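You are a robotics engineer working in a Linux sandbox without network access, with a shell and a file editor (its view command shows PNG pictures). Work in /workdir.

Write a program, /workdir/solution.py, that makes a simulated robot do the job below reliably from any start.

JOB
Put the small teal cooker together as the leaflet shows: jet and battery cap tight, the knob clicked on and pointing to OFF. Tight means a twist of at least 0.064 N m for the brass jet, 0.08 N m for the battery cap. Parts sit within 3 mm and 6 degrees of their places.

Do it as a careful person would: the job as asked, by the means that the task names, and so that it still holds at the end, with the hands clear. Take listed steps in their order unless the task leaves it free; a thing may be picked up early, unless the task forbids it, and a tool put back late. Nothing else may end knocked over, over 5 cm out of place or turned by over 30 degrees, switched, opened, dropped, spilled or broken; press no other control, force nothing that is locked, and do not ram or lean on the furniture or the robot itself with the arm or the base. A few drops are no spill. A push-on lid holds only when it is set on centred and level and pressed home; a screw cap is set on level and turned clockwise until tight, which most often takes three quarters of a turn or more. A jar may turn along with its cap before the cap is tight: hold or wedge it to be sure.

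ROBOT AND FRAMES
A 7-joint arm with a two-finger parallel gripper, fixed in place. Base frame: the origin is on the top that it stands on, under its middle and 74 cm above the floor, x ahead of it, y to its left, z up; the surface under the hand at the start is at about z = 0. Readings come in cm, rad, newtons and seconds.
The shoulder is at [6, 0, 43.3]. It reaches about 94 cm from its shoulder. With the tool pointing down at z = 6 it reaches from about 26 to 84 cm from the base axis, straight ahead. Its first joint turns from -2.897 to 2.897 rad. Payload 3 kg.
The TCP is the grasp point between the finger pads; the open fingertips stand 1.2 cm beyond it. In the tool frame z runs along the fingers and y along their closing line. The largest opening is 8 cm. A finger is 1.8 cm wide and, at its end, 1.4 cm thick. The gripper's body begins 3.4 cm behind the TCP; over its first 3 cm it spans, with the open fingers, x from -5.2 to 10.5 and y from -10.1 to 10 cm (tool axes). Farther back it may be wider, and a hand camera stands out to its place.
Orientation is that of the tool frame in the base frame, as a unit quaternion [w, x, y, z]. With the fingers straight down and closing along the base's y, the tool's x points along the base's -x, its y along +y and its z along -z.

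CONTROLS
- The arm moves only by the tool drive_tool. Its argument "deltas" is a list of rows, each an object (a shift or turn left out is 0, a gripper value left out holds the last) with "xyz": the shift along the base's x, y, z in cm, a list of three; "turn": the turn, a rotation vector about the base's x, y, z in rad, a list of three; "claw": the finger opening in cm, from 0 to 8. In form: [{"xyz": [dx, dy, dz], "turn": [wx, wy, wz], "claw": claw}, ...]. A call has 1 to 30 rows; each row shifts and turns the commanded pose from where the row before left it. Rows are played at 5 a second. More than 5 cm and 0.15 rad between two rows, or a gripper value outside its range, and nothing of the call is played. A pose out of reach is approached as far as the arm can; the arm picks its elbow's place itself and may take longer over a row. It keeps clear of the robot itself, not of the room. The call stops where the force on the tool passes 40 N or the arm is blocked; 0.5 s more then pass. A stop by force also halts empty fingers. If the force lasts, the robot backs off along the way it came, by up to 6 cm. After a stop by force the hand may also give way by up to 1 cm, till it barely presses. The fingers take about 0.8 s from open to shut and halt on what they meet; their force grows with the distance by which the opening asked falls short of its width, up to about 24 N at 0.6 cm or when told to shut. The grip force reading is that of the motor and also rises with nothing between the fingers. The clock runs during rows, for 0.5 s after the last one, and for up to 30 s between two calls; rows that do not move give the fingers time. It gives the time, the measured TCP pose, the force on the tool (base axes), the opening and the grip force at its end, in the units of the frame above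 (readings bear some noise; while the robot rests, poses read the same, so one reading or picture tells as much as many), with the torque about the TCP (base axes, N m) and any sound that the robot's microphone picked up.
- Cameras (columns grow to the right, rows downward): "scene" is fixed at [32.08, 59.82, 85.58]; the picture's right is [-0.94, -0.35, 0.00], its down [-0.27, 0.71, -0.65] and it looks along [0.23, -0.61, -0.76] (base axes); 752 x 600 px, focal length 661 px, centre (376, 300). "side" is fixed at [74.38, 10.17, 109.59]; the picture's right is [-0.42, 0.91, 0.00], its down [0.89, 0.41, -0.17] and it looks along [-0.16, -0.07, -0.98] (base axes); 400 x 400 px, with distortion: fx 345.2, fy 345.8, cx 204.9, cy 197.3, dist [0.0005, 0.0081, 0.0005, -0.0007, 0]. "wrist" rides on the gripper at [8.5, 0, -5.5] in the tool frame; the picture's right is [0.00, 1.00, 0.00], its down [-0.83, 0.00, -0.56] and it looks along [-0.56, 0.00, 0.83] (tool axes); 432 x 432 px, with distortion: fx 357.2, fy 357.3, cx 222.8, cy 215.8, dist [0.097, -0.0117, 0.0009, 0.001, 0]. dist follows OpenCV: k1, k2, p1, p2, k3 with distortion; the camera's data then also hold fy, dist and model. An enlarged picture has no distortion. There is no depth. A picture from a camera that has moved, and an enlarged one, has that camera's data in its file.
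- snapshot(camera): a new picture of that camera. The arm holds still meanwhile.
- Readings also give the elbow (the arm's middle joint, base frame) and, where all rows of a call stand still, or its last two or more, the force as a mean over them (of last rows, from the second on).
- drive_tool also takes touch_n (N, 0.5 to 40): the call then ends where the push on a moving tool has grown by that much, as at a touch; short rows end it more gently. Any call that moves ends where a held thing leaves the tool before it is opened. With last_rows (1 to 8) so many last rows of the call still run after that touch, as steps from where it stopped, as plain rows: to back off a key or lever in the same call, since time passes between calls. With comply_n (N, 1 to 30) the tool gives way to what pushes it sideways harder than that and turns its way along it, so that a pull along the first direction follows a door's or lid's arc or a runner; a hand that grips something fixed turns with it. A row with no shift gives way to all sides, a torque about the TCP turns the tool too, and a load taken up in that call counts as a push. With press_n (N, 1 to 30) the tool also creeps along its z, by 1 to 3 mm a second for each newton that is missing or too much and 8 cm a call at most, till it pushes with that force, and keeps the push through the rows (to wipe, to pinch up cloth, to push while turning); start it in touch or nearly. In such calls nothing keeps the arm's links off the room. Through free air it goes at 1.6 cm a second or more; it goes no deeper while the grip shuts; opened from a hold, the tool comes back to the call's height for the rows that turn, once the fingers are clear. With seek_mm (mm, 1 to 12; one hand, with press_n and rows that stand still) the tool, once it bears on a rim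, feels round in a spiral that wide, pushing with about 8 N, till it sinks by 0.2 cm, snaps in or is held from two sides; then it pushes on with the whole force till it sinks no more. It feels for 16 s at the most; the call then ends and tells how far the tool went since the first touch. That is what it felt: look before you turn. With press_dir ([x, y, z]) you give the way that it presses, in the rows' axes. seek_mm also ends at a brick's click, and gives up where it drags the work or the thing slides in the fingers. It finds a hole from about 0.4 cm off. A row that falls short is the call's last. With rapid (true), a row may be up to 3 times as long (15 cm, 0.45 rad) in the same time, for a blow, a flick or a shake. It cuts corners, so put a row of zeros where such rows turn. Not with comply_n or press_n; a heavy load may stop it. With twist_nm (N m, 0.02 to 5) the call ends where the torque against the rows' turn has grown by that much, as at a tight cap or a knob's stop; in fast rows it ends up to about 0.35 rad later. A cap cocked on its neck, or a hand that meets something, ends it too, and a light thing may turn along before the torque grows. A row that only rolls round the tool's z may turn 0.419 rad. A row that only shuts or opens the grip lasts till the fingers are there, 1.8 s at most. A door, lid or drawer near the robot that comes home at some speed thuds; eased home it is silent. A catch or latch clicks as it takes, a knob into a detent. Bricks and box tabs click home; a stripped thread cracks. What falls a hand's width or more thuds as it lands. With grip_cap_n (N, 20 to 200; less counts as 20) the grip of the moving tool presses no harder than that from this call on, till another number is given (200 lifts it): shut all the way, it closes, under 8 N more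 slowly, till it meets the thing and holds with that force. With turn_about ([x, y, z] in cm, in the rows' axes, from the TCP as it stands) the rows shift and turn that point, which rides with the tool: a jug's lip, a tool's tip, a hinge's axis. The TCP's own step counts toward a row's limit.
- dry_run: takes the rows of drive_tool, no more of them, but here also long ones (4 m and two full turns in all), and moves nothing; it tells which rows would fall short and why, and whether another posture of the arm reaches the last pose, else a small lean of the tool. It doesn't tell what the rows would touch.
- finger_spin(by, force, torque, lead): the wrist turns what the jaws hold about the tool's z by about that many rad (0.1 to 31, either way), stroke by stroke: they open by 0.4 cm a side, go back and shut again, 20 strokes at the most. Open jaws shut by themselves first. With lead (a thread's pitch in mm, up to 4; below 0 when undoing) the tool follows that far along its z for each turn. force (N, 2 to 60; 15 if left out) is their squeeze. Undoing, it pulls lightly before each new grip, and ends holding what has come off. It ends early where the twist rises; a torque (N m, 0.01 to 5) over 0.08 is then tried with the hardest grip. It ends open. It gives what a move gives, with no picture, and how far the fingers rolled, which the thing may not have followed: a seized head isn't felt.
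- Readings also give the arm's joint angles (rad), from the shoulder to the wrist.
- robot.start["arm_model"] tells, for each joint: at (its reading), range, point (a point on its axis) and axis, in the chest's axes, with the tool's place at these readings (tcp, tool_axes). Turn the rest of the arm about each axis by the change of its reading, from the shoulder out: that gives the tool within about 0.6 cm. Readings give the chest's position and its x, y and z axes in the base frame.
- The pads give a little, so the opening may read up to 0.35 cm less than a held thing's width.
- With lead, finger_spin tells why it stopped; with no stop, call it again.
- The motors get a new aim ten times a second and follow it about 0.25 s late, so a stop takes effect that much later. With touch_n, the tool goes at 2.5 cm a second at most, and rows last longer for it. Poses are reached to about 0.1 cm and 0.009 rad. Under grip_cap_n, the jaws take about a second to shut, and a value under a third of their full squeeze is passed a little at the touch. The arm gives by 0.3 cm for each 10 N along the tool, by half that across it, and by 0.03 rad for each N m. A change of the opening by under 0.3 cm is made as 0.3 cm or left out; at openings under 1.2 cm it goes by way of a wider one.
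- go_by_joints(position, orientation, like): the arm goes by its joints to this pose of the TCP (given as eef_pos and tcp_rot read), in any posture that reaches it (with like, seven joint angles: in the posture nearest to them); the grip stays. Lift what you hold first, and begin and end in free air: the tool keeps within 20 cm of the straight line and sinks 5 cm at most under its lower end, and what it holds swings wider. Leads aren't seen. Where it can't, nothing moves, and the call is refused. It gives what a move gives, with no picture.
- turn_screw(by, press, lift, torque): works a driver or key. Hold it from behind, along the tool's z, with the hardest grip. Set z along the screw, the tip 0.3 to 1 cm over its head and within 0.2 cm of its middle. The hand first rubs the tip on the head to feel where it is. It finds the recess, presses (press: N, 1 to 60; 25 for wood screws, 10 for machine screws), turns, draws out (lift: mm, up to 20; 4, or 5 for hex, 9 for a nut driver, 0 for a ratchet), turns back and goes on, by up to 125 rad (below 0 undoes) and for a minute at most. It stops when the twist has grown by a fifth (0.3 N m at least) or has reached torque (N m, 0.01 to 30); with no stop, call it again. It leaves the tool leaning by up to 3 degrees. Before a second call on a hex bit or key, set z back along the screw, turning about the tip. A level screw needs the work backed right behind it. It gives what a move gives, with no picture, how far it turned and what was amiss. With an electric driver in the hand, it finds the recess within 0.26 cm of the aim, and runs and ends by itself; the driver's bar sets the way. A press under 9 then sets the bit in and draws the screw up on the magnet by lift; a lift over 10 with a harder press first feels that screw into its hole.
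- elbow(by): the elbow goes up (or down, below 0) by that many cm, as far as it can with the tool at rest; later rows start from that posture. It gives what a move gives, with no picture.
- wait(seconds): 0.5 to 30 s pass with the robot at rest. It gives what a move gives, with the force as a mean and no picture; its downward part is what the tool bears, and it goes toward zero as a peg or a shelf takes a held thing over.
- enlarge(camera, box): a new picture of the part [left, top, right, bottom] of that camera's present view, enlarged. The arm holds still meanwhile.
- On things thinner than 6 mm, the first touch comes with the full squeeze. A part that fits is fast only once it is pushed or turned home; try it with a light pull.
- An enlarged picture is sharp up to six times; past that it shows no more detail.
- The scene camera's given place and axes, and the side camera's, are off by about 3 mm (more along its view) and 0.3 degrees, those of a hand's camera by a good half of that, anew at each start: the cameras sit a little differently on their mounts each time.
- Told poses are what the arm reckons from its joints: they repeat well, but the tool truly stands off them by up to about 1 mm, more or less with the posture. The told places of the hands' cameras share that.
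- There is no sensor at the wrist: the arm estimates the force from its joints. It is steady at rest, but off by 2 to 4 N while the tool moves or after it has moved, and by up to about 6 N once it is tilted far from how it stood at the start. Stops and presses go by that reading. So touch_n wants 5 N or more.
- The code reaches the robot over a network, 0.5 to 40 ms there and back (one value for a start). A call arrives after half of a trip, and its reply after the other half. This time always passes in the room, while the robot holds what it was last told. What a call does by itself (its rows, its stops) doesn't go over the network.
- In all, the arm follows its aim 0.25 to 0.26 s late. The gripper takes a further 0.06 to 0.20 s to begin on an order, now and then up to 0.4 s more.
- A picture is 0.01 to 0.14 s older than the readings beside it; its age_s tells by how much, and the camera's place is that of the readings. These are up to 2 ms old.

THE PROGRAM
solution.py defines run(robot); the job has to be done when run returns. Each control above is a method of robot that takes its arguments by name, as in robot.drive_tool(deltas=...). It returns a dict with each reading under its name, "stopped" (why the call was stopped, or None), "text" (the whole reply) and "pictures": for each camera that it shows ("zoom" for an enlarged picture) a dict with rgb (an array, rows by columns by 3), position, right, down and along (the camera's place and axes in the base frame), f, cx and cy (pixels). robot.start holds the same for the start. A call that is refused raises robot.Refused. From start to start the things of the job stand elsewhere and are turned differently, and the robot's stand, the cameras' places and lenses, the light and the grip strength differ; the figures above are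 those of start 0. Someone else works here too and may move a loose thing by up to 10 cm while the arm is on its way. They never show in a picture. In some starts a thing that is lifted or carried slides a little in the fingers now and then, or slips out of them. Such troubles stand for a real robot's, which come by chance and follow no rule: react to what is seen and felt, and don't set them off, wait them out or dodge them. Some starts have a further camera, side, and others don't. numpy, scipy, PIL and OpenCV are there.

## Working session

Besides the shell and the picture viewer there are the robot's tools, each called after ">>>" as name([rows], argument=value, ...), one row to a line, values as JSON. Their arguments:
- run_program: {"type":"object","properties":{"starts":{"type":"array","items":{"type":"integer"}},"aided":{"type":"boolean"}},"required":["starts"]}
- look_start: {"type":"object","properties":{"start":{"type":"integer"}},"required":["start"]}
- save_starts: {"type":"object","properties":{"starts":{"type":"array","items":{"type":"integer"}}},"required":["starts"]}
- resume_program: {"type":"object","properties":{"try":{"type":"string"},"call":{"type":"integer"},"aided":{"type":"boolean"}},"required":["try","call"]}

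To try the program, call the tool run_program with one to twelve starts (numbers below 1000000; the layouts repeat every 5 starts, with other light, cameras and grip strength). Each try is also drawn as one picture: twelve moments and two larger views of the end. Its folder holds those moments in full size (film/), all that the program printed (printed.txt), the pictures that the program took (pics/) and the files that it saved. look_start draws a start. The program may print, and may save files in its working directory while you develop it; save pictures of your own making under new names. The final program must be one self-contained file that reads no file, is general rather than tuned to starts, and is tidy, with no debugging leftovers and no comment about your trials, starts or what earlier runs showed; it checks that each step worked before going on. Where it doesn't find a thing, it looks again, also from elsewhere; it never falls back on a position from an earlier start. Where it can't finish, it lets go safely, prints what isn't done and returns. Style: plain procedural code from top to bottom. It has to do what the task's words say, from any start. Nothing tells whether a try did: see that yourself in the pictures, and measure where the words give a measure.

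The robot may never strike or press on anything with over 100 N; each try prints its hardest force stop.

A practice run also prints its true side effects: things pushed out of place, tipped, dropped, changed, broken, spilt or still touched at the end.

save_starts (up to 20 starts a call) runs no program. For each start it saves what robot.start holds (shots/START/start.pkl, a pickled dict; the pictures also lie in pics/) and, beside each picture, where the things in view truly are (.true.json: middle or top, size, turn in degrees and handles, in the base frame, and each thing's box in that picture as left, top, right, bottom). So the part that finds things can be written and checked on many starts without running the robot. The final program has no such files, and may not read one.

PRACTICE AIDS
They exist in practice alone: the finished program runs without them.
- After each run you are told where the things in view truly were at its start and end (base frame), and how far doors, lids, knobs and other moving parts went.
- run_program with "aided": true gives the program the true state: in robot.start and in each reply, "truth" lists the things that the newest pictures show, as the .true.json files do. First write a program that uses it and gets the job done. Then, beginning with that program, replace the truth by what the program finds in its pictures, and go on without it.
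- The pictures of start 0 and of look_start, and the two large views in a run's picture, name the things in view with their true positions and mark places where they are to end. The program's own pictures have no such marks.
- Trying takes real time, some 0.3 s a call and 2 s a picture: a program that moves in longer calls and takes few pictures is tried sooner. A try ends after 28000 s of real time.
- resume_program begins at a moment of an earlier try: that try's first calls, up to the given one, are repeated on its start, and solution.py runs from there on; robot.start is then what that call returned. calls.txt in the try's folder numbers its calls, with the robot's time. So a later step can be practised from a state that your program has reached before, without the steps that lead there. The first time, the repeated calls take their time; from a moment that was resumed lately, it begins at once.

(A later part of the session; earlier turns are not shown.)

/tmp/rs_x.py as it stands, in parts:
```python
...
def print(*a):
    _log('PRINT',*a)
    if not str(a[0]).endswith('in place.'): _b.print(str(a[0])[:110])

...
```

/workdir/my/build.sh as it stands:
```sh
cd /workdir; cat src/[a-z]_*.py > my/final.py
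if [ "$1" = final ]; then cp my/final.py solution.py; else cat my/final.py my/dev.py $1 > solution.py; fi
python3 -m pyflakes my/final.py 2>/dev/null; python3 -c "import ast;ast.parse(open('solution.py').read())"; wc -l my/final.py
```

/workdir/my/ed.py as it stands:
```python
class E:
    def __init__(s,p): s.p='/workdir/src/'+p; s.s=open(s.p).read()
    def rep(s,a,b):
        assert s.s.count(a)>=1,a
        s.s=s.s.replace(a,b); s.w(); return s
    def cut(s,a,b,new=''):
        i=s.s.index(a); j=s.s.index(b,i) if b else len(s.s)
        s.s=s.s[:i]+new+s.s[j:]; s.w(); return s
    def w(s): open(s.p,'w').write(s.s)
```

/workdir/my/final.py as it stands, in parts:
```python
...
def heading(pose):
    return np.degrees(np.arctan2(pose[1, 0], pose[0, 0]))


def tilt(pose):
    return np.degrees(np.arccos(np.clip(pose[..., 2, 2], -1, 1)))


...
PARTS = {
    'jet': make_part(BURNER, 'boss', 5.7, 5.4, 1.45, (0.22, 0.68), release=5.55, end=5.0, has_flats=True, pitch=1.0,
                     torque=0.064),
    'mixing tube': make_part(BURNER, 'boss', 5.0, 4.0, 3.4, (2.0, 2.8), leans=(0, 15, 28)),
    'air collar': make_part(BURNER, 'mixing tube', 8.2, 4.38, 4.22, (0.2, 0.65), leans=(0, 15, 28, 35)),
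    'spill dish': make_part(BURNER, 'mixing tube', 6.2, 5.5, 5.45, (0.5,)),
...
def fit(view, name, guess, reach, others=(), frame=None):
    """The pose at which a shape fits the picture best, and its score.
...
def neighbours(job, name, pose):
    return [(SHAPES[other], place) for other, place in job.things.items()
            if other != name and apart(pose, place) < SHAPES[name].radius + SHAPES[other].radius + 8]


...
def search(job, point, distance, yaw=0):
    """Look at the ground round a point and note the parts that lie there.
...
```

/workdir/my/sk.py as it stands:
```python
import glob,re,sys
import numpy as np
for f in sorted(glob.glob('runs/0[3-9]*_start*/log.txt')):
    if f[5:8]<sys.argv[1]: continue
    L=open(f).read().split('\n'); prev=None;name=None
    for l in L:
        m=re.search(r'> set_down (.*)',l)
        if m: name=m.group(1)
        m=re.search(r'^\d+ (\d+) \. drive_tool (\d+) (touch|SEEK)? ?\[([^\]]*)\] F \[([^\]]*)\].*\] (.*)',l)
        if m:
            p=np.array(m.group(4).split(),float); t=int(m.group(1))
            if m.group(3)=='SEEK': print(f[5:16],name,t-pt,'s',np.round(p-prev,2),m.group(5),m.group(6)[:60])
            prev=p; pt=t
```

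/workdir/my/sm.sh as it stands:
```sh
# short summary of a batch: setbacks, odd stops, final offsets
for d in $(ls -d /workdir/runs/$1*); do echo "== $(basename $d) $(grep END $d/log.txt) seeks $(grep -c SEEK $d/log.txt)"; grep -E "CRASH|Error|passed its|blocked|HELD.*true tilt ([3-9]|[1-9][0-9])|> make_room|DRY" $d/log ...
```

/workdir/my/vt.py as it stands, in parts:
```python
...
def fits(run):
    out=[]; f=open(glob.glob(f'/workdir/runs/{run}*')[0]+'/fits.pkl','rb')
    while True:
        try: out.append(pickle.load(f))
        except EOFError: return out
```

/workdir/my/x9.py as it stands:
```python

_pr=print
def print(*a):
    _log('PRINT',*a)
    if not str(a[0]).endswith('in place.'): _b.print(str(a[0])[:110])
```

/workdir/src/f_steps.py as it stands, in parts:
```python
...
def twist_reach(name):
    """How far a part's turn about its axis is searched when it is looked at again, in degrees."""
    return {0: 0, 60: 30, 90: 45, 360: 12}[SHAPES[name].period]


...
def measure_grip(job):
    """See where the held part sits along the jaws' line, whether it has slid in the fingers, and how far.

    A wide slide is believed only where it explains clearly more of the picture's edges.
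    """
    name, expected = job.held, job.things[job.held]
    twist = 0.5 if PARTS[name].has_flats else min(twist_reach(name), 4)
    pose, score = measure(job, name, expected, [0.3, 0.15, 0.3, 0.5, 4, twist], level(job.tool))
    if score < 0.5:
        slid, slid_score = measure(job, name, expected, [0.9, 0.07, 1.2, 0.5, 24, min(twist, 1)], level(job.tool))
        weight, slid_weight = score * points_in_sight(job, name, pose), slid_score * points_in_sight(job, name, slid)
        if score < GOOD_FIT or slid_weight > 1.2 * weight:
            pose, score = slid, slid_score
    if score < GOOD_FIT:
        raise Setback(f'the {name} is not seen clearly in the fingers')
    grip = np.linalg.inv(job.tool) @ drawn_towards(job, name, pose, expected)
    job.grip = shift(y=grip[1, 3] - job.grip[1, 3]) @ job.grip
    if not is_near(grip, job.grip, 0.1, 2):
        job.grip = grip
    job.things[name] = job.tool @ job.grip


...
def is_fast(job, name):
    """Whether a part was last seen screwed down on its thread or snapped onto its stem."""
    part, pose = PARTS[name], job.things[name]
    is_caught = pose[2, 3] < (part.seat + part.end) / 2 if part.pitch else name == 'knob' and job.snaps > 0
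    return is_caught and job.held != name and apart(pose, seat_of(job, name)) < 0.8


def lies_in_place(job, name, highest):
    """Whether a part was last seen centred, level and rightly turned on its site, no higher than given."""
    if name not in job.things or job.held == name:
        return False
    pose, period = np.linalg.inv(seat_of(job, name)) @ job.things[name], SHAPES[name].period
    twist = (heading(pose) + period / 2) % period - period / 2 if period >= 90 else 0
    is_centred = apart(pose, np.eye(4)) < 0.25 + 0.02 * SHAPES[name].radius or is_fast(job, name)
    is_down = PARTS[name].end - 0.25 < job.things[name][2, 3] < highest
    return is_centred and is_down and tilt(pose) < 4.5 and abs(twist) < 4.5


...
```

>>> run_program(starts=[52,59,60,61,62,63,64,65,66,67,68,69], aided=true)

```text
start 52: the program ran to its end; ended at 649 s after 376 calls; force stops 0; side effects: none; picture: runs/046_start52/film.png
truly, at the start (base frame, cm): small teal cooker middle [49.1, -7.9, 4.2], turned 136.0 degrees; mixing tube middle [39.8, 11.4, 3.1], turned 139.0 degrees; copper air collar middle [33.5, 16.7, 1.7], turned 139.0 degrees; spill dish middle [27.6, 5.1, 1.8], turned 139.0 degrees; burner cup middle [26.0, 21.9, 2.1], turned 139.0 degrees; brass flame ring middle [41.9, 19.7, 1.9], turned 139.0 degrees; black burner disc middle [34.7, 25.7, 1.7], turned 139.0 degrees; black pot rest middle [66.0, -30.8, 4.3], turned 136.0 degrees; spark battery middle [15.3, 10.5, 3.5], turned 139.0 degrees; chrome dial ring middle [83.3, -24.7, 1.5], turned 136.0 degrees; brass jet middle [71.2, -12.9, 1.9], turned 136.0 degrees; battery cap middle [19.8, 15.6, 2.4], turned 139.0 degrees; pointer knob middle [77.1, -18.7, 2.3], turned 136.0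 degrees; cooker leaflet middle [29.2, -30.4, 13.3], turned 136.0 degrees; cooker parts board middle [69.8, -26.9, 0.5], turned 136.0 degrees
truly, at the end (base frame, cm): small teal cooker middle [49.1, -7.9, 4.2], turned 136.0 degrees; mixing tube middle [47.8, -9.2, 6.1], turned 136.0 degrees; copper air collar middle [47.8, -9.2, 5.1], turned 91.0 degrees; spill dish middle [47.8, -9.2, 6.3], turned 145.0 degrees; burner cup middle [47.7, -9.2, 8.3], turned 75.0 degrees; brass flame ring middle [47.8, -9.2, 9.6], turned 95.0 degrees; black burner disc middle [47.8, -9.2, 10.5], turned 85.0 degrees; black pot rest middle [47.8, -9.3, 9.5], turned -44.0 degrees; spark battery middle [62.5, -4.1, 6.5], turned 175.0 degrees; chrome dial ring middle [52.4, 5.6, 6.7], turned -18.0 degrees; battery cap middle [62.5, -4.1, 8.0], turned 105.0 degrees; pointer knob middle [52.4, 5.6, 8.5], turned 138.0 degrees; cooker parts board middle [69.8, -26.9, 0.5], turned 136.0 degrees; cooker leaflet middle [29.2, -30.4, 13.3], turned 136.0 degrees
The cooker is put together.

start 59: the program ran to its end; ended at 635 s after 369 calls; force stops 0; side effects: none; picture: runs/046_start59/film.png
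truly, at the start (base frame, cm): small teal cooker middle [28.6, -39.1, 4.2], turned 89.0 degrees; mixing tube middle [35.5, -19.5, 3.1], turned 91.0 degrees; copper air collar middle [35.1, -11.3, 1.7], turned 91.0 degrees; spill dish middle [22.6, -14.7, 1.8], turned 91.0 degrees; burner cup middle [34.0, -2.2, 2.1], turned 91.0 degrees; brass flame ring middle [43.0, -15.5, 1.9], turned 91.0 degrees; black burner disc middle [42.6, -6.1, 1.7], turned 91.0 degrees; black pot rest middle [23.5, -67.2, 4.3], turned 90.0 degrees; spark battery middle [18.4, -1.9, 3.5], turned 91.0 degrees; chrome dial ring middle [40.0, -75.3, 1.5], turned 90.0 degrees; brass jet middle [39.9, -58.3, 1.9], turned 90.0 degrees; battery cap middle [25.2, -1.8, 2.4], turned 91.0 degrees; pointer knob middle [40.0, -66.6, 2.3], turned 90.0 degrees; cooker parts board middle [30.5, -10.5, 1.1], turned 91.0 degrees; cooker leaflet middle [-4.0, -42.4, 13.3], turned 100.0 degrees
truly, at the end (base frame, cm): small teal cooker middle [28.6, -38.9, 4.2], turned 89.0 degrees; mixing tube middle [26.7, -38.8, 6.1], turned 89.0 degrees; copper air collar middle [26.8, -38.8, 5.1], turned 50.0 degrees; spill dish middle [26.7, -38.8, 6.3], turned 100.0 degrees; burner cup middle [26.8, -38.8, 8.3], turned 30.0 degrees; brass flame ring middle [26.8, -38.8, 9.6], turned 70.0 degrees; black burner disc middle [26.8, -38.8, 10.5], turned 40.0 degrees; black pot rest middle [26.8, -38.8, 9.5], turned -91.0 degrees; spark battery middle [40.5, -46.2, 6.5], turned 119.0 degrees; chrome dial ring middle [40.8, -32.2, 6.7], turned -41.0 degrees; battery cap middle [40.4, -46.2, 8.0], turned 56.0 degrees; pointer knob middle [40.7, -32.2, 8.5], turned 88.0 degrees; cooker parts board middle [29.0,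 -67.2, 0.5], turned 90.0 degrees; cooker leaflet middle [-4.0, -42.4, 13.3], turned 100.0 degrees
The cooker is put together.

start 60: the program ran to its end; ended at 697 s after 392 calls; force stops 0; side effects: none; picture: runs/046_start60/film.png
truly, at the start (base frame, cm): small teal cooker middle [49.9, -8.3, 4.2], turned 136.0 degrees; mixing tube middle [39.9, 11.6, 3.1], turned 138.0 degrees; copper air collar middle [33.7, 16.9, 1.7], turned 138.0 degrees; spill dish middle [27.7, 5.4, 1.8], turned 138.0 degrees; burner cup middle [26.2, 22.3, 2.1], turned 138.0 degrees; brass flame ring middle [42.1, 19.8, 1.9], turned 138.0 degrees; black burner disc middle [35.0, 25.9, 1.7], turned 138.0 degrees; black pot rest middle [65.6, -31.6, 4.3], turned 135.0 degrees; spark battery middle [15.4, 11.0, 3.5], turned 138.0 degrees; chrome dial ring middle [83.0, -25.7, 1.5], turned 135.0 degrees; brass jet middle [71.0, -13.7, 1.9], turned 135.0 degrees; battery cap middle [20.0, 16.0, 2.4], turned 138.0 degrees; pointer knob middle [76.9, -19.6, 2.3], turned 135.0 degrees; cooker parts board middle [30.0, 14.0, 1.1], turned 138.0 degrees
truly, at the end (base frame, cm): small teal cooker middle [49.8, -8.3, 4.2], turned 136.0 degrees; mixing tube middle [48.5, -9.7, 6.1], turned 135.0 degrees; copper air collar middle [48.5, -9.8, 5.1], turned 94.0 degrees; spill dish middle [48.5, -9.7, 6.3], turned 144.0 degrees; burner cup middle [48.5, -9.7, 8.3], turned 70.0 degrees; brass flame ring middle [48.4, -9.7, 9.6], turned 94.0 degrees; black burner disc middle [48.4, -9.7, 10.5], turned 84.0 degrees; black pot rest middle [48.6, -9.7, 9.5], turned -44.0 degrees; spark battery middle [63.2, -4.7, 6.5], turned 172.0 degrees; chrome dial ring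 middle [53.1, 5.1, 6.7], turned -20.0 degrees; brass jet middle [48.5, -9.6, 5.9], turned -36.0 degrees; battery cap middle [63.2, -4.7, 8.0], turned 94.0 degrees; pointer knob middle [53.2, 5.1, 8.5], turned 137.0 degrees; cooker parts board middle [69.4, -27.7, 0.5], turned 135.0 degrees; cooker leaflet middle [29.3, -29.4, 13.3], turned 132.0 degrees
Setback: the battery cap is not where it was seen.
The cooker is put together.

start 61: the program ran to its end; ended at 711 s after 409 calls; force stops 0; side effects: none; picture: runs/046_start61/film.png
truly, at the start (base frame, cm): small teal cooker middle [28.3, -40.1, 4.2], turned 87.0 degrees; mixing tube middle [33.9, -20.9, 3.1], turned 90.0 degrees; copper air collar middle [33.7, -12.7, 1.7], turned 90.0 degrees; spill dish middle [21.1, -16.0, 1.8], turned 90.0 degrees; burner cup middle [32.6, -3.6, 2.1], turned 90.0 degrees; brass flame ring middle [41.5, -17.0, 1.9], turned 90.0 degrees; black burner disc middle [41.3, -7.6, 1.7], turned 90.0 degrees; black pot rest middle [23.2, -68.2, 4.3], turned 90.0 degrees; spark battery middle [17.0, -3.2, 3.5], turned 90.0 degrees; chrome dial ring middle [39.8, -76.3, 1.5], turned 90.0 degrees; brass jet middle [39.6, -59.3, 1.9], turned 90.0 degrees; battery cap middle [23.8, -3.1, 2.4], turned 90.0 degrees; pointer knob middle [39.7, -67.6, 2.3], turned 90.0 degrees; cooker parts board middle [29.1, -11.9, 1.1], turned 90.0 degrees
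truly, at the end (base frame, cm): small teal cooker middle [28.3, -40.1, 4.2], turned 87.0 degrees; mixing tube middle [26.4, -39.9, 6.1], turned -93.0 degrees; copper air collar middle [26.4, -40.0, 5.1], turned 48.0 degrees; spill dish middle [26.5, -40.0, 6.3], turned 108.0 degrees; burner cup middle [26.4, -39.9, 8.3], turned 37.0 degrees; brass flame ring middle [26.4, -39.9, 9.6], turned 68.0 degrees; black burner disc middle [26.4, -40.0, 10.5], turned 37.0 degrees; black pot rest middle [26.6, -40.0, 9.5], turned -93.0 degrees; spark battery middle [40.0, -47.7, 6.5], turned 109.0 degrees; chrome dial ring middle [40.6, -33.6, 6.7], turned -42.0 degrees; battery cap middle [39.9, -47.6, 8.0], turned 59.0 degrees; pointer knob middle [40.6, -33.7, 8.5], turned 87.0 degrees; cooker parts board middle [28.7, -68.2, 0.5], turned 90.0 degrees; cooker leaflet middle [-1.7, -40.5, 13.3], turned 84.0 degrees
Setback: the mixing tube is not where it was seen.
The cooker is put together.

start 62: the program ran to its end; ended at 647 s after 373 calls; force stops 1, the hardest at 40 N; side effects: none; picture: runs/046_start62/film.png
truly, at the start (base frame, cm): small teal cooker middle [49.1, -7.9, 4.2], turned 136.0 degrees; mixing tube middle [39.8, 11.4, 3.1], turned 139.0 degrees; copper air collar middle [33.5, 16.7, 1.7], turned 139.0 degrees; spill dish middle [27.6, 5.1, 1.8], turned 139.0 degrees; burner cup middle [26.0, 21.9, 2.1], turned 139.0 degrees; brass flame ring middle [41.9, 19.7, 1.9], turned 139.0 degrees; black burner disc middle [34.7, 25.7, 1.7], turned 139.0 degrees; black pot rest middle [66.0, -30.8, 4.3], turned 136.0 degrees; spark battery middle [15.3, 10.5, 3.5], turned 139.0 degrees; chrome dial ring middle [83.3, -24.7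, 1.5], turned 136.0 degrees; brass jet middle [71.2, -12.9, 1.9], turned 136.0 degrees; battery cap middle [19.8, 15.6, 2.4], turned 139.0 degrees; pointer knob middle [77.1, -18.7, 2.3], turned 136.0 degrees; cooker parts board middle [29.9, 13.7, 1.1], turned 139.0 degrees
truly, at the end (base frame, cm): small teal cooker middle [49.2, -7.8, 4.2], turned 136.0 degrees; mixing tube middle [47.9, -9.2, 6.1], turned 136.0 degrees; copper air collar middle [48.0, -9.2, 5.1], turned 95.0 degrees; spill dish middle [47.9, -9.1, 6.3], turned 144.0 degrees; burner cup middle [48.0, -9.2, 8.3], turned 75.0 degrees; brass flame ring middle [48.1, -9.2, 9.6], turned 95.0 degrees; black burner disc middle [48.1, -9.2, 10.5], turned 85.0 degrees; black pot rest middle [48.0, -9.2, 9.5], turned -44.0 degrees; spark battery middle [62.5, -4.1, 6.5], turned 175.0 degrees; chrome dial ring middle [52.4, 5.6, 6.7], turned -18.0 degrees; brass jet middle [47.9, -9.2, 5.9], turned -42.0 degrees; battery cap middle [62.5, -4.1, 8.0], turned 108.0 degrees; pointer knob middle [52.4, 5.6, 8.5], turned 137.0 degrees; cooker parts board middle [69.8, -26.9, 0.5], turned 136.0 degrees; cooker leaflet middle [29.2, -30.4, 13.3], turned 136.0 degrees
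The cooker is put together.

start 63: the program ran to its end; ended at 737 s after 417 calls; force stops 0; side effects: none; picture: runs/046_start63/film.png
truly, at the start (base frame, cm): small teal cooker middle [49.8, -6.2, 4.2], turned 140.0 degrees; mixing tube middle [39.6, 11.2, 3.1], turned 134.0 degrees; copper air collar middle [33.7, 17.0, 1.7], turned 134.0 degrees; spill dish middle [26.9, 5.9, 1.8], turned 134.0 degrees; burner cup middle [26.7, 22.8, 2.1], turned 134.0 degrees; brass flame ring middle [42.4, 19.2, 1.9], turned 134.0 degrees; black burner disc middle [35.8, 25.8, 1.7], turned 134.0 degrees; black pot rest middle [66.0, -31.4, 4.3], turned 134.0 degrees; spark battery middle [15.1, 12.4, 3.5], turned 134.0 degrees; chrome dial ring middle [83.6, -25.8, 1.5], turned 134.0 degrees; brass jet middle [71.8, -13.6, 1.9], turned 134.0 degrees; battery cap middle [20.0, 17.1, 2.4], turned 134.0 degrees; pointer knob middle [77.6, -19.6, 2.3], turned 134.0 degrees; cooker parts board middle [29.9, 14.4, 1.1], turned 134.0 degrees
truly, at the end (base frame, cm): small teal cooker middle [49.8, -6.2, 4.2], turned 140.0 degrees; mixing tube middle [48.6, -7.7, 6.1], turned 50.0 degrees; copper air collar middle [48.6, -7.7, 5.1], turned 93.0 degrees; spill dish middle [48.7, -7.7, 6.3], turned 73.0 degrees; burner cup middle [48.7, -7.7, 8.3], turned 74.0 degrees; brass flame ring middle [48.7, -7.8, 9.6], turned 134.0 degrees; black burner disc middle [48.8, -7.8, 10.5], turned 87.0 degrees; black pot rest middle [48.7, -7.7, 9.5], turned -40.0 degrees; chrome dial ring middle [52.2, 7.5, 6.7], turned -24.0 degrees; battery cap middle [62.9, -1.6, 8.0], turned 99.0 degrees; pointer knob middle [52.2, 7.4, 8.5], turned 140.0 degrees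; cooker parts board middle [70.0, -27.6, 0.5], turned 134.0 degrees; cooker leaflet middle [26.3, -29.8, 13.3], turned 130.0 degrees
Setback: the flame ring slipped out of the fingers.
Setback: the pot rest slipped out of the fingers.
The cooker is put together.

start 64: the program ran to its end; ended at 680 s after 425 calls; force stops 0; side effects: none; picture: runs/046_start64/film.png
truly, at the start (base frame, cm): small teal cooker middle [28.6, -39.1, 4.2], turned 89.0 degrees; mixing tube middle [35.5, -19.5, 3.1], turned 91.0 degrees; copper air collar middle [35.1, -11.3, 1.7], turned 91.0 degrees; spill dish middle [22.6, -14.7, 1.8], turned 91.0 degrees; burner cup middle [34.0, -2.2, 2.1], turned 91.0 degrees; brass flame ring middle [43.0, -15.5, 1.9], turned 91.0 degrees; black burner disc middle [42.6, -6.1, 1.7], turned 91.0 degrees; black pot rest middle [23.5, -67.2, 4.3], turned 90.0 degrees; spark battery middle [18.4, -1.9, 3.5], turned 91.0 degrees; chrome dial ring middle [40.0, -75.3, 1.5], turned 90.0 degrees; brass jet middle [39.9, -58.3, 1.9], turned 90.0 degrees; battery cap middle [25.2, -1.8, 2.4], turned 91.0 degrees; pointer knob middle [39.9, -66.6, 2.3], turned 90.0 degrees; cooker parts board middle [30.5, -10.5, 1.1], turned 91.0 degrees
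truly, at the end (base frame, cm): small teal cooker middle [28.6, -39.1, 4.2], turned 89.0 degrees; mixing tube middle [26.8, -39.0, 6.1], turned 88.0 degrees; copper air collar middle [26.8, -38.9, 5.1], turned 50.0 degrees; spill dish middle [26.8, -39.0, 6.3], turned 100.0 degrees; burner cup middle [26.8, -38.9, 8.3], turned 35.0 degrees; brass flame ring middle [26.8, -39.0, 9.6], turned 72.0 degrees; black burner disc middle [26.8, -39.0, 10.5], turned 40.0 degrees; black pot rest middle [26.8, -38.9, 9.5], turned -91.0 degrees; spark battery middle [40.4, -46.3, 6.5], turned 118.0 degrees; chrome dial ring middle [40.7, -32.3, 6.7], turned -41.0 degrees; brass jet middle [26.8, -39.0, 5.9], turned 150.0 degrees; battery cap middle [40.4, -46.3, 8.0], turned 53.0 degrees; pointer knob middle [40.7, -32.3, 8.5], turned 88.0 degrees; cooker parts board middle [29.0, -67.2, 0.5], turned 90.0 degrees; cooker leaflet middle [-4.0, -42.4, 13.3], turned 100.0 degrees
Setback: the knob does not lie as it should.
The cooker is put together.

start 65: the program ran to its end; ended at 714 s after 400 calls; force stops 0; side effects: none; picture: runs/046_start65/film.png
truly, at the start (base frame, cm): small teal cooker middle [49.9, -8.3, 4.2], turned 136.0 degrees; mixing tube middle [39.9, 11.6, 3.1], turned 138.0 degrees; copper air collar middle [33.7, 16.9, 1.7], turned 138.0 degrees; spill dish middle [27.7, 5.4, 1.8], turned 138.0 degrees; burner cup middle [26.2, 22.3, 2.1], turned 138.0 degrees; brass flame ring middle [42.1, 19.8, 1.9], turned 138.0 degrees; black burner disc middle [35.0, 25.9, 1.7], turned 138.0 degrees; black pot rest middle [65.6, -31.6, 4.3], turned 135.0 degrees; spark battery middle [15.4, 11.0, 3.5], turned 138.0 degrees;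 chrome dial ring middle [83.0, -25.7, 1.5], turned 135.0 degrees; brass jet middle [71.0, -13.7, 1.9], turned 135.0 degrees; battery cap middle [20.0, 16.0, 2.4], turned 138.0 degrees; pointer knob middle [76.9, -19.6, 2.3], turned 135.0 degrees; cooker parts board middle [30.0, 14.0, 1.1], turned 138.0 degrees; cooker leaflet middle [29.3, -29.4, 13.3], turned 132.0 degrees; cooker parts board middle [69.4, -27.7, 0.5], turned 135.0 degrees
truly, at the end (base frame, cm): small teal cooker middle [49.9, -8.3, 4.2], turned 136.0 degrees; mixing tube middle [48.6, -9.7, 6.1], turned 136.0 degrees; copper air collar middle [48.6, -9.7, 5.1], turned 94.0 degrees; spill dish middle [48.6, -9.7, 6.3], turned 144.0 degrees; burner cup middle [48.6, -9.7, 8.3], turned 74.0 degrees; brass flame ring middle [48.6, -9.7, 9.6], turned 94.0 degrees; black burner disc middle [48.5, -9.7, 10.5], turned 84.0 degrees; black pot rest middle [48.7, -9.8, 9.5], turned -44.0 degrees; spark battery middle [63.3, -4.5, 6.5], turned 174.0 degrees; chrome dial ring middle [53.3, 5.1, 6.7], turned -25.0 degrees; battery cap middle [63.3, -4.6, 8.0], turned 103.0 degrees; pointer knob middle [53.2, 5.1, 8.5], turned 136.0 degrees; cooker parts board middle [69.4, -27.7, 0.5], turned 135.0 degrees; cooker leaflet middle [29.3, -29.4, 13.3], turned 132.0 degrees
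Setback: the mixing tube is not where it was seen.
The cooker is put together.

start 66: the program ran to its end; ended at 636 s after 387 calls; force stops 0; side effects: none; picture: runs/046_start66/film.png
truly, at the start (base frame, cm): small teal cooker middle [28.3, -40.1, 4.2], turned 87.0 degrees; mixing tube middle [33.9, -20.9, 3.1], turned 90.0 degrees; copper air collar middle [33.7, -12.7, 1.7], turned 90.0 degrees; spill dish middle [21.1, -16.0, 1.8], turned 90.0 degrees; burner cup middle [32.6, -3.6, 2.1], turned 90.0 degrees; brass flame ring middle [41.5, -17.0, 1.9], turned 90.0 degrees; black burner disc middle [41.3, -7.6, 1.7], turned 90.0 degrees; black pot rest middle [23.2, -68.2, 4.3], turned 90.0 degrees; spark battery middle [17.0, -3.2, 3.5], turned 90.0 degrees; chrome dial ring middle [39.8, -76.3, 1.5], turned 90.0 degrees; brass jet middle [39.6, -59.3, 1.9], turned 90.0 degrees; battery cap middle [23.8, -3.1, 2.4], turned 90.0 degrees; pointer knob middle [39.7, -67.6, 2.3], turned 90.0 degrees; cooker leaflet middle [-1.7, -40.5, 13.3], turned 84.0 degrees; cooker parts board middle [28.7, -68.2, 0.5], turned 90.0 degrees
truly, at the end (base frame, cm): small teal cooker middle [28.3, -40.1, 4.2], turned 87.0 degrees; mixing tube middle [26.5, -40.0, 6.1], turned 86.0 degrees; copper air collar middle [26.5, -40.1, 5.1], turned 48.0 degrees; spill dish middle [26.5, -40.1, 6.3], turned 97.0 degrees; burner cup middle [26.5, -40.1, 8.3], turned 38.0 degrees; brass flame ring middle [26.5, -40.1, 9.6], turned 67.0 degrees; black burner disc middle [26.4, -40.1, 10.5], turned 38.0 degrees; black pot rest middle [26.5, -40.1, 9.5], turned -93.0 degrees; spark battery middle [40.0, -47.7, 6.5], turned 108.0 degrees; chrome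 dial ring middle [40.6, -33.6, 6.7], turned -35.0 degrees; brass jet middle [26.5, -40.0, 5.9], turned 147.0 degrees; battery cap middle [39.9, -47.6, 8.0], turned 59.0 degrees; pointer knob middle [40.6, -33.6, 8.5], turned 88.0 degrees; cooker parts board middle [28.7, -68.2, 0.5], turned 90.0 degrees; cooker leaflet middle [-1.7, -40.5, 13.3], turned 84.0 degrees
The cooker is put together.

start 67: the program ran to its end; ended at 651 s after 375 calls; force stops 0; side effects: none; picture: runs/046_start67/film.png
truly, at the start (base frame, cm): small teal cooker middle [49.1, -7.9, 4.2], turned 136.0 degrees; mixing tube middle [39.8, 11.4, 3.1], turned 139.0 degrees; copper air collar middle [33.5, 16.7, 1.7], turned 139.0 degrees; spill dish middle [27.6, 5.1, 1.8], turned 139.0 degrees; burner cup middle [26.0, 21.9, 2.1], turned 139.0 degrees; brass flame ring middle [41.9, 19.7, 1.9], turned 139.0 degrees; black burner disc middle [34.7, 25.7, 1.7], turned 139.0 degrees; black pot rest middle [66.0, -30.8, 4.3], turned 136.0 degrees; spark battery middle [15.3, 10.5, 3.5], turned 139.0 degrees; chrome dial ring middle [83.3, -24.7, 1.5], turned 136.0 degrees; brass jet middle [71.2, -12.9, 1.9], turned 136.0 degrees; battery cap middle [19.8, 15.6, 2.4], turned 139.0 degrees; pointer knob middle [77.1, -18.7, 2.3], turned 136.0 degrees; cooker parts board middle [29.9, 13.7, 1.1], turned 139.0 degrees
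truly, at the end (base frame, cm): small teal cooker middle [49.1, -7.9, 4.2], turned 136.0 degrees; mixing tube middle [47.9, -9.2, 6.1], turned 136.0 degrees; copper air collar middle [47.9, -9.2, 5.1], turned 95.0 degrees; spill dish middle [47.8, -9.2, 6.3], turned 145.0 degrees; burner cup middle [47.9, -9.3, 8.3], turned 75.0 degrees; brass flame ring middle [48.0, -9.3, 9.6], turned 95.0 degrees; black burner disc middle [48.0, -9.3, 10.5], turned 85.0 degrees; black pot rest middle [47.9, -9.3, 9.5], turned -44.0 degrees; spark battery middle [62.4, -4.0, 6.5], turned 176.0 degrees; chrome dial ring middle [52.4, 5.6, 6.7], turned -18.0 degrees; brass jet middle [47.8, -9.2, 5.9], turned -45.0 degrees; battery cap middle [62.4, -4.1, 8.0], turned 110.0 degrees; pointer knob middle [52.3, 5.6, 8.5], turned 140.0 degrees; cooker parts board middle [69.8, -26.9, 0.5], turned 136.0 degrees; cooker leaflet middle [29.2, -30.4, 13.3], turned 136.0 degrees
The cooker is put together.

start 68: the program ran to its end; ended at 633 s after 369 calls; force stops 0; side effects: none; picture: runs/046_start68/film.png
truly, at the start (base frame, cm): small teal cooker middle [49.8, -6.3, 4.2], turned 140.0 degrees; mixing tube middle [39.6, 11.2, 3.1], turned 134.0 degrees; copper air collar middle [33.8, 16.9, 1.7], turned 134.0 degrees; spill dish middle [26.9, 5.9, 1.8], turned 134.0 degrees; burner cup middle [26.7, 22.8, 2.1], turned 134.0 degrees; brass flame ring middle [42.4, 19.2, 1.9], turned 134.0 degrees; black burner disc middle [35.8, 25.8, 1.7], turned 134.0 degrees; black pot rest middle [66.0, -31.4, 4.3], turned 134.0 degrees; spark battery middle [15.1, 12.4, 3.5], turned 134.0 degrees; chrome dial ring middle [83.6, -25.9, 1.5], turned 134.0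 degrees; brass jet middle [71.8, -13.6, 1.9], turned 134.0 degrees; battery cap middle [20.0, 17.1, 2.4], turned 134.0 degrees; pointer knob middle [77.5, -19.6, 2.3], turned 134.0 degrees; cooker parts board middle [29.9, 14.3, 1.1], turned 134.0 degrees
truly, at the end (base frame, cm): small teal cooker middle [49.8, -6.3, 4.2], turned 140.0 degrees; mixing tube middle [48.7, -7.7, 6.1], turned 50.0 degrees; copper air collar middle [48.7, -7.7, 5.1], turned 94.0 degrees; spill dish middle [48.6, -7.7, 6.3], turned 74.0 degrees; burner cup middle [48.7, -7.7, 8.3], turned 73.0 degrees; brass flame ring middle [48.8, -7.8, 9.6], turned 134.0 degrees; black burner disc middle [48.8, -7.8, 10.5], turned 84.0 degrees; black pot rest middle [48.7, -7.7, 9.5], turned -40.0 degrees; spark battery middle [62.8, -1.7, 6.5], turned 176.0 degrees; chrome dial ring middle [52.1, 7.3, 6.7], turned -16.0 degrees; brass jet middle [48.6, -7.7, 5.9], turned -158.0 degrees; battery cap middle [62.9, -1.7, 8.0], turned 100.0 degrees; pointer knob middle [52.2, 7.4, 8.5], turned 140.0 degrees; cooker parts board middle [70.0, -27.6, 0.5], turned 134.0 degrees; cooker leaflet middle [26.3, -29.9, 13.3], turned 130.0 degrees
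The cooker is put together.

start 69: the program ran to its end; ended at 684 s after 399 calls; force stops 0; side effects: none; picture: runs/046_start69/film.png
truly, at the start (base frame, cm): small teal cooker middle [28.6, -39.1, 4.2], turned 89.0 degrees; mixing tube middle [35.5, -19.5, 3.1], turned 91.0 degrees; copper air collar middle [35.1, -11.3, 1.7], turned 91.0 degrees; spill dish middle [22.6, -14.7, 1.8], turned 91.0 degrees; burner cup middle [34.0, -2.2, 2.1], turned 91.0 degrees; brass flame ring middle [43.0, -15.5, 1.9], turned 91.0 degrees; black burner disc middle [42.6, -6.1, 1.7], turned 91.0 degrees; black pot rest middle [23.5, -67.2, 4.3], turned 90.0 degrees; spark battery middle [18.4, -1.9, 3.5], turned 91.0 degrees; chrome dial ring middle [40.0, -75.3, 1.5], turned 90.0 degrees; brass jet middle [39.9, -58.3, 1.9], turned 90.0 degrees; battery cap middle [25.2, -1.8, 2.4], turned 91.0 degrees; pointer knob middle [40.0, -66.6, 2.3], turned 90.0 degrees; cooker leaflet middle [-4.0, -42.4, 13.3], turned 100.0 degrees
truly, at the end (base frame, cm): small teal cooker middle [28.6, -39.1, 4.2], turned 89.0 degrees; mixing tube middle [26.8, -39.0, 6.1], turned 88.0 degrees; copper air collar middle [26.8, -39.0, 5.1], turned 49.0 degrees; spill dish middle [26.8, -39.0, 6.3], turned 110.0 degrees; burner cup middle [26.9, -38.9, 8.3], turned 29.0 degrees; brass flame ring middle [26.8, -38.9, 9.6], turned 59.0 degrees; black burner disc middle [26.9, -38.9, 10.5], turned 37.0 degrees; black pot rest middle [26.8, -39.1, 9.5], turned -91.0 degrees; spark battery middle [40.4, -46.4, 6.5], turned 118.0 degrees; chrome dial ring middle [40.8, -32.3, 6.7], turned -35.0 degrees; brass jet middle [26.8, -39.0, 5.9], turned 152.0 degrees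; battery cap middle [40.4, -46.3, 8.0], turned 53.0 degrees; pointer knob middle [40.7, -32.3, 8.5], turned 88.0 degrees; cooker parts board middle [29.0, -67.2, 0.5], turned 90.0 degrees; cooker leaflet middle [-4.0, -42.4, 13.3], turned 100.0 degrees
Setback: the burner disc slipped out of the fingers.
The cooker is put together.
```

```bash
cd /workdir; sh my/sm.sh 046 | grep -v DRY; python3 my/sk.py 046 | cut -c1-80
```

```text
== 046_start52 376 650 END real 1144 cpu 52 seeks 2
56 66 HELD jet err [-0.17 0.06 0.17] true tilt 3 est tilt 2.2 change [-0.01 0.00 0.07]
146 283 HELD spill dish err [-0.03 0.05 0.37] true tilt 3 est tilt 2.5 change [-0.02 0.03 -0.00]
== 046_start59 369 635 END real 1000 cpu 51 seeks 0
== 046_start60 392 697 END real 1220 cpu 70 seeks 2
145 278 HELD spill dish err [0.01 0.06 0.45] true tilt 3 est tilt 0.0 change [-0.00 -0.01 -0.00]
== 046_start61 409 711 END real 1155 cpu 88 seeks 0
242 420 > make_room battery
== 046_start62 373 647 END real 1099 cpu 51 seeks 2
144 272 HELD spill dish err [0.01 -0.02 0.46] true tilt 3 est tilt 2.7 change [0.06 -0.03 0.02]
342 604 . drive_tool 1  [52.41 5.65 11.11] F [2.3 -1.6 0.0] op 0.0  heard: snap STOP stopped in row 1: the force on the tool passe
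== 046_start63 417 737 END real 1190 cpu 108 seeks 0
322 601 HELD dial ring err [-0.12 -0.03 0.65] true tilt 6 est tilt 6.1 change [0.26 -0.03 -0.34]
407 722 HELD pot rest err [0.03 -0.09 0.48] true tilt 3 est tilt 2.5 change [0.02 0.33 -0.27]
== 046_start64 425 680 END real 1078 cpu 57 seeks 2
== 046_start65 400 714 END real 1188 cpu 90 seeks 3
== 046_start66 387 636 END real 1064 cpu 51 seeks 0
220 346 > make_room battery
377 622 HELD pot rest err [-0.02 -0.06 0.68] true tilt 3 est tilt 3.1 change [0.04 0.35 -0.23]
== 046_start67 375 651 END real 1100 cpu 50 seeks 3
328 591 HELD knob err [-0.05 -0.07 0.13] true tilt 5 est tilt 4.5 change [0.03 -0.02 0.04]
== 046_start68 369 633 END real 1014 cpu 49 seeks 1
== 046_start69 399 684 END real 1255 cpu 71 seeks 1
046_start52 jet 7 s [-0.24  0.05 -0.28] -0.2 -1.0 1.1  STOP stopped in row 5: it
046_start52 battery cap 4 s [-0.18  0.11 -0.62] 0.2 -2.2 -0.8  STOP stopped in r
046_start60 spill dish 7 s [-0.08 -0.09 -0.4 ] 2.4 2.9 0.9  STOP stopped in row 
046_start60 battery 8 s [-0.17 -0.02 -2.08] 1.5 1.0 3.3  STOP stopped in row 5: 
046_start62 spill dish 8 s [-0.11  0.12 -0.45] -0.4 -3.6 1.0  STOP stopped in ro
046_start62 battery cap 4 s [-0.19 -0.02 -0.59] -0.3 -1.7 2.3  STOP stopped in r
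046_start64 battery 3 s [-0.04  0.11 -1.43] 0.1 1.6 1.2  STOP stopped in row 5: 
046_start64 knob 3 s [-0.02  0.02 -0.84] 0.7 0.1 1.4  STOP stopped in row 5: it 
046_start65 jet 7 s [-0.16  0.   -0.32] -0.1 -1.5 1.0  STOP stopped in row 5: it
046_start65 battery 3 s [-0.13  0.07 -1.47] 2.3 -2.6 0.9  STOP stopped in row 5:
046_start65 battery cap 6 s [-0.1   0.05 -0.65] 0.7 -2.0 1.6  STOP stopped in ro
046_start67 jet 7 s [-0.24 -0.09 -0.31] 0.0 0.4 -0.5  STOP stopped in row 5: it 
046_start67 battery cap 3 s [-0.07  0.02 -0.57] 1.0 -2.5 1.6  STOP stopped in ro
046_start67 knob 3 s [-0.05  0.02 -0.76] -1.6 -4.1 3.1  STOP stopped in row 5: i
046_start68 battery cap 3 s [-0.04  0.06 -0.53] -1.2 -0.5 0.8  STOP stopped in r
046_start69 battery cap 4 s [-0.17  0.04 -0.59] -0.8 0.1 -0.8  STOP stopped in r
```

```bash
cd /workdir; for r in 046_start64 046_start67 041_start38; do echo $r; awk '/> fit_part knob/{f=1} /> fit_part pot/{f=0} f' runs/$r/log.txt | grep -E "FIT|SEEK|STOP|PRINT|GRIP|heard" | sed -E 's/J \[[^]]*\]//; s/ t [0-9.]+ / /; s/ d \[[^]]*\]//' | cut -c1-150 | head -15; done
```

```text
046_start64
320 560 GRIP knob yaw -180 lean 15
321 560 FIT v100 reach_for |knob| s 0.66 [39.95 -66.44 1.00] yaw -179.2 tilt 0.0 TRUE err [0.05 0.16 -0.00] tilt 0 yaw 90.0
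324 564 FIT v101 reach_for |knob| s 0.60 [39.93 -66.49 1.00] yaw -179.3 tilt 0.0 TRUE err [0.03 0.11 -0.00] tilt 0 yaw 90.0
330 573 FIT v102 carry_to_cooker |stem| s 0.62 [40.68 -32.26 6.26] yaw 89.1 tilt 0.0 
331 573 FIT v103 measure_grip |knob| s 0.41 [43.57 -32.21 9.24] yaw -178.9 tilt 0.3 TRUE err [-0.03 0.09 0.04] tilt 0 yaw 102.0
332 573 FIT v104 measure_grip |knob| s 0.44 [43.57 -32.22 9.23] yaw 179.2 tilt 0.3 TRUE err [-0.03 0.08 0.03] tilt 0 yaw 102.0
335 580 . drive_tool 15 touch [40.68 -32.31 8.93] F [0.9 0.5 3.0] op 4.08   STOP stopped in row 15: the force on the tool changed by as much as was as
336 580 FIT v105 measure_grip |knob| s 0.48 [40.69 -32.28 7.29] yaw 179.3 tilt 0.5 TRUE err [-0.01 0.12 -0.01] tilt 0 yaw 102.0
337 580 FIT v106 measure_grip |knob| s 0.42 [40.68 -32.28 7.30] yaw 179.2 tilt 0.8 TRUE err [-0.02 0.12 -0.00] tilt 0 yaw 102.0
342 584 FIT v107 inspect |knob| s 0.63 [40.66 -32.24 7.26] yaw -168.4 tilt 0.1 TRUE err [-0.04 0.06 -0.04] tilt 0 yaw 102.0
345 588 FIT v108 inspect |knob| s 0.62 [40.61 -32.19 7.28] yaw -167.8 tilt 0.4 TRUE err [-0.09 0.11 -0.02] tilt 0 yaw 102.0
345 588 PRINT Setback: the knob does not lie as it should.
349 594 FIT v109 survey_cooker |burner disc| s 0.84 [26.82 -38.92 9.80] yaw -50.9 tilt 0.7 TRUE err [0.02 0.08 -0.00] tilt 0 yaw 40.0
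350 594 FIT v110 survey_cooker |dial ring| s 0.67 [40.65 -32.20 6.20] yaw -130.9 tilt 0.3 TRUE err [-0.05 0.10 0.00] tilt 0 yaw -41.0
351 594 FIT v111 survey_cooker |battery cap| s 0.51 [40.40 -46.21 6.60] yaw -40.9 tilt 0.3 TRUE err [-0.00 0.09 -0.00] tilt 0 yaw 53.0
046_start67
310 571 GRIP knob yaw -145 lean 15
311 571 FIT v91 reach_for |knob| s 0.71 [77.11 -18.69 1.00] yaw -134.4 tilt 0.0 TRUE err [0.01 0.01 -0.00] tilt 0 yaw 136.0
314 575 FIT v92 reach_for |knob| s 0.67 [77.07 -18.72 1.00] yaw -134.8 tilt 0.0 TRUE err [-0.03 -0.02 -0.00] tilt 0 yaw 136.0
320 583 FIT v93 carry_to_cooker |stem| s 0.67 [52.35 5.58 6.15] yaw 136.1 tilt 0.0 
321 583 FIT v94 measure_grip |knob| s 0.58 [54.76 7.36 9.20] yaw -133.7 tilt 0.2 TRUE err [-0.04 -0.04 0.00] tilt 0 yaw 137.0
324 588 . drive_tool 15 touch [52.43 5.64 9.59] F [-0.2 -3.1 0.2] op 4.09   STOP stopped in row 9: the force on the tool changed by as much as was ask
325 588 FIT v95 measure_grip |knob| s 0.62 [52.39 5.58 8.07] yaw -132.4 tilt 2.2 TRUE err [-0.01 -0.12 0.07] tilt 2 yaw 138.0
326 591 . drive_tool 5 SEEK [52.38 5.66 8.83] F [-1.6 -4.1 3.1] op 4.09   STOP stopped in row 5: it sank and bears again, or is held from two sides; 
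327 591 FIT v96 measure_grip |knob| s 0.45 [52.28 5.58 7.48] yaw -130.6 tilt 2.6 TRUE err [-0.12 -0.12 0.28] tilt 5 yaw 139.0
328 591 FIT v97 measure_grip |knob| s 0.58 [52.29 5.58 7.40] yaw -132.4 tilt 4.5 TRUE err [-0.11 -0.12 0.20] tilt 5 yaw 139.0
333 597 FIT v98 inspect |knob| s 0.69 [52.37 5.59 7.25] yaw -130.3 tilt 0.3 TRUE err [0.07 -0.01 -0.05] tilt 0 yaw 140.0
338 604 . drive_tool 10 touch [52.44 5.50 11.16] F [-1.2 -2.4 0.3] op 0.0   STOP stopped in row 8: the force on the tool changed by as much as was ask
343 607 . drive_tool 1  [52.41 5.51 11.04] F [-5.3 -4.6 17.1] op 0.0  heard: snap 
349 612 FIT v99 inspect |knob| s 0.69 [52.33 5.56 7.15] yaw -130.5 tilt 0.2 TRUE err [0.03 -0.04 -0.05] tilt 0 yaw 140.0
349 612 PRINT The knob is in place.
041_start38
319 610 GRIP knob yaw -137 lean 15
320 610 FIT v100 reach_for |knob| s 0.73 [77.51 -19.68 1.00] yaw -136.3 tilt 0.0 TRUE err [0.01 -0.08 -0.00] tilt 0 yaw 134.0
323 614 FIT v101 reach_for |knob| s 0.59 [77.51 -19.65 1.00] yaw -136.1 tilt 0.0 TRUE err [0.01 -0.05 -0.00] tilt 0 yaw 134.0
328 622 FIT v102 carry_to_cooker |stem| s 0.63 [52.16 7.33 6.14] yaw 139.5 tilt 0.0 
329 622 FIT v103 measure_grip |knob| s 0.38 [54.25 9.58 9.12] yaw -128.5 tilt 0.1 TRUE err [-0.05 -0.12 -0.08] tilt 0 yaw 155.0
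330 622 FIT v104 measure_grip |knob| s 0.42 [54.24 9.57 9.12] yaw -130.6 tilt 0.3 TRUE err [-0.06 -0.13 -0.08] tilt 0 yaw 155.0
333 628 . drive_tool 15 touch [52.15 7.36 8.98] F [-1.8 1.6 5.2] op 4.08   STOP stopped in row 14: the force on the tool changed by as much as was ask
334 628 FIT v105 measure_grip |knob| s 0.50 [52.18 7.35 7.27] yaw -134.6 tilt 0.3 TRUE err [-0.02 -0.05 -0.03] tilt 0 yaw 154.0
335 628 FIT v106 measure_grip |knob| s 0.42 [52.18 7.35 7.26] yaw -130.3 tilt 0.3 TRUE err [-0.02 -0.05 -0.04] tilt 0 yaw 154.0
340 632 FIT v107 inspect |knob| s 0.68 [52.22 7.28 7.26] yaw -116.8 tilt 0.1 TRUE err [0.02 -0.12 -0.04] tilt 0 yaw 154.0
343 636 FIT v108 inspect |knob| s 0.67 [52.21 7.36 7.22] yaw -116.3 tilt 0.3 TRUE err [0.01 -0.04 -0.08] tilt 0 yaw 154.0
343 636 PRINT Setback: the knob does not lie as it should.
347 644 GRIP knob yaw -166 lean 15
348 644 FIT v109 reach_for |knob| s 0.65 [52.18 7.33 7.27] yaw -117.0 tilt 0.0 TRUE err [-0.02 -0.07 -0.03] tilt 0 yaw 154.0
351 648 FIT v110 reach_for |knob| s 0.68 [52.21 7.28 7.27] yaw -118.4 tilt 0.0 TRUE err [0.01 -0.12 -0.03] tilt 0 yaw 154.0
```

```bash
cd /workdir; export OMP_NUM_THREADS=1; cat > my/kt.py <<'E'
import glob,re,pickle,sys,time
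import numpy as np
exec(open('my/final.py').read())
def load(f):
    out=[]
    with open(f,'rb') as h:
        while True:
            try: out.append(pickle.load(h))
            except EOFError: return out
import collections; R=collections.defaultdict(list)
for d in sorted(glob.glob('runs/04[136]_start*')):
    F=load(d+'/fits.pkl'); log=open(d+'/log.txt').read()
    for n,who,name,guess,reach,piv,pose,s in F:
        if name!='knob' or who not in('measure_grip','inspect','reach_for') or reach[4]==24: continue
        v=pickle.load(open(d+'/v%03d.pkl'%n,'rb')); rgb=cv2.imdecode(v['png'],1)
        view=SimpleNamespace(rgb=rgb,fields={},pose=v['pose'],f=v['f'],centre=v['centre'],screens=v['screens'],size=np.array(rgb.shape[1::-1]))
        m=re.search(r'FIT v%d .*TRUE err \[([^\]]*)\] tilt (\S+) yaw (\S+)'%n,log)
        if not m: continue
        t=time.process_time(); p2,s2=fit(view,name,guess,[*reach[:5],30],neighbours(SimpleNamespace(things=v['things']),name,guess),piv); t=time.process_time()-t
        e=lambda p:(heading(p)-90-float(m.group(3))+180)%360-180
        R[who].append((e(pose),e(p2),t))
        if abs(e(p2))>2.2 or abs(e(pose))>4: print(d[5:],n,who,'old %.1f s %.2f new %.1f s %.2f'%(e(pose),s,e(p2),s2))
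for k,v in R.items(): print(k,len(v),np.std(v,0).round(2),np.abs(v).max(0).round(1))
E
python3 my/kt.py
```

```text
041_start38 103 measure_grip old -13.5 s 0.38 new 0.2 s 0.56
041_start38 105 measure_grip old -18.6 s 0.50 new -0.7 s 0.61
041_start38 110 reach_for old -2.4 s 0.68 new -2.4 s 0.68
043_start54 94 reach_for old -14.0 s 0.01 new -20.8 s 0.01
046_start64 103 measure_grip old -10.9 s 0.41 new -0.2 s 0.55
046_start64 105 measure_grip old -12.7 s 0.48 new -0.3 s 0.59
reach_for 73 [1.73 2.48 0.03] [14.  20.8  0.3]
measure_grip 75 [3.23 0.42 0.02] [18.6  1.1  0.3]
inspect 74 [0.35 0.34 0.17] [0.8 0.7 1.3]
```

```bash
cd /workdir/my; cat > e.py <<'E'
from ed import E
f=E('f_steps.py')
f.rep("360: 12}","360: 30}")
f.rep('''    twist = 0.5 if PARTS[name].has_flats else min(twist_reach(name), 4)
''','''    twist = {'jet': 0.5, 'pot rest': 0.5, 'mixing tube': 4}.get(name, twist_reach(name))
''')
f.rep('''    return is_centred and is_down and tilt(pose) < 4.5 and abs(twist) < 4.5''','''    is_turned_right = abs(twist) < (3 if name == 'knob' and not is_fast(job, name) else 5)
    return is_centred and is_down and is_turned_right and tilt(pose) < 4.5''')
E
python3 e.py; cd ..; for r in 046_start63 046_start66; do echo $r; awk '/> fit_part pot/{f=1} f' runs/$r/log.txt | grep -E "FIT|SEEK|STOP|PRINT|GRIP|heard|HELD" | sed -E 's/J \[[^]]*\]//; s/ t [0-9.]+ / /; s/ d \[[^]]*\]//' | cut -c1-150 | head -22; done
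```

```text
046_start63
374 662 GRIP pot rest yaw 134 lean 0
375 662 FIT v110 reach_for |pot rest| s 0.57 [66.08 -31.38 1.00] yaw 44.1 tilt 0.0 TRUE err [0.08 0.02 0.00] tilt 0 yaw 134.0
378 667 FIT v111 reach_for |pot rest| s 0.56 [66.11 -31.44 1.00] yaw 44.2 tilt 0.0 TRUE err [0.11 -0.04 0.00] tilt 0 yaw 134.0
381 671 . drive_tool 4  [62.47 -27.61 11.87] F [1.0 1.5 -1.6] op 0.0   STOP stopped in row 4: the held thing left the tool; the commanded pose is 
381 671 PRINT Setback: the pot rest slipped out of the fingers.
386 674 FIT v113 closeup |pot rest| s 0.56 [65.51 -30.65 1.00] yaw 43.8 tilt 0.0 TRUE err [0.01 0.05 -0.00] tilt 0 yaw 134.0
396 706 GRIP pot rest yaw 134 lean 0
397 706 FIT v117 reach_for |pot rest| s 0.59 [65.56 -30.61 1.00] yaw 43.9 tilt 0.0 TRUE err [0.06 0.09 0.00] tilt 0 yaw 134.0
400 710 FIT v118 reach_for |pot rest| s 0.56 [65.53 -30.66 1.00] yaw 43.9 tilt 0.0 TRUE err [0.03 0.04 0.00] tilt 0 yaw 134.0
406 722 FIT v119 carry_to_cooker |spill dish| s 0.55 [48.63 -7.62 5.50] yaw -60.0 tilt 0.2 TRUE err [-0.07 0.08 0.00] tilt 0 yaw 73.0
407 722 FIT v120 measure_grip |pot rest| s 0.55 [50.05 -8.81 11.60] yaw -130.6 tilt 2.5 TRUE err [0.05 -0.11 0.50] tilt 3 yaw -41.0
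407 722 HELD pot rest err [0.03 -0.09 0.48] true tilt 3 est tilt 2.5 change [0.02 0.33 -0.27]
410 730 . drive_tool 13 touch [52.65 -11.04 12.64] F [0.2 2.0 -2.5] op 0.59   STOP stopped in row 13: the force on the tool changed by as much as was 
411 730 FIT v121 measure_grip |pot rest| s 0.52 [48.69 -7.70 6.25] yaw -130.0 tilt 0.1 TRUE err [-0.01 0.00 0.05] tilt 0 yaw -40.0
416 735 FIT v122 inspect |pot rest| s 0.56 [48.63 -7.70 6.14] yaw -130.2 tilt 0.5 TRUE err [-0.07 0.00 -0.06] tilt 0 yaw -40.0
416 735 PRINT The pot rest is in place.
417 737 PRINT The cooker is put together.
046_start66
365 606 GRIP pot rest yaw 90 lean 0
366 606 FIT v101 reach_for |pot rest| s 0.63 [23.22 -68.24 1.01] yaw 0.5 tilt 0.0 TRUE err [0.02 -0.04 0.01] tilt 0 yaw 90.0
369 610 FIT v102 reach_for |pot rest| s 0.59 [23.21 -68.28 1.01] yaw 0.5 tilt 0.0 TRUE err [0.01 -0.08 0.01] tilt 0 yaw 90.0
376 622 FIT v103 carry_to_cooker |spill dish| s 0.41 [26.44 -40.12 5.50] yaw 7.2 tilt 1.5 TRUE err [-0.06 -0.02 0.00] tilt 0 yaw 97.0
377 622 FIT v104 measure_grip |pot rest| s 0.62 [26.28 -41.78 11.70] yaw 177.4 tilt 3.1 TRUE err [-0.02 -0.08 0.70] tilt 3 yaw -93.0
377 622 HELD pot rest err [-0.02 -0.06 0.68] true tilt 3 est tilt 3.1 change [0.04 0.35 -0.23]
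380 630 . drive_tool 12 touch [26.25 -45.37 12.61] F [-0.2 -1.0 -0.4] op 0.58   STOP stopped in row 10: the force on the tool changed by as much as wa
381 630 FIT v105 measure_grip |pot rest| s 0.55 [26.45 -40.06 6.34] yaw 177.4 tilt 0.4 TRUE err [-0.05 0.04 0.14] tilt 0 yaw -93.0
386 634 FIT v106 inspect |pot rest| s 0.61 [26.45 -39.94 6.19] yaw 177.5 tilt 0.6 TRUE err [-0.05 0.16 -0.01] tilt 0 yaw -93.0
386 634 PRINT The pot rest is in place.
387 636 PRINT The cooker is put together.
```

```bash
cd /workdir; sh my/build.sh my/x9.py; rm -rf src_ctx7; cp -r src src_ctx7
```

```text
1582 my/final.py
```

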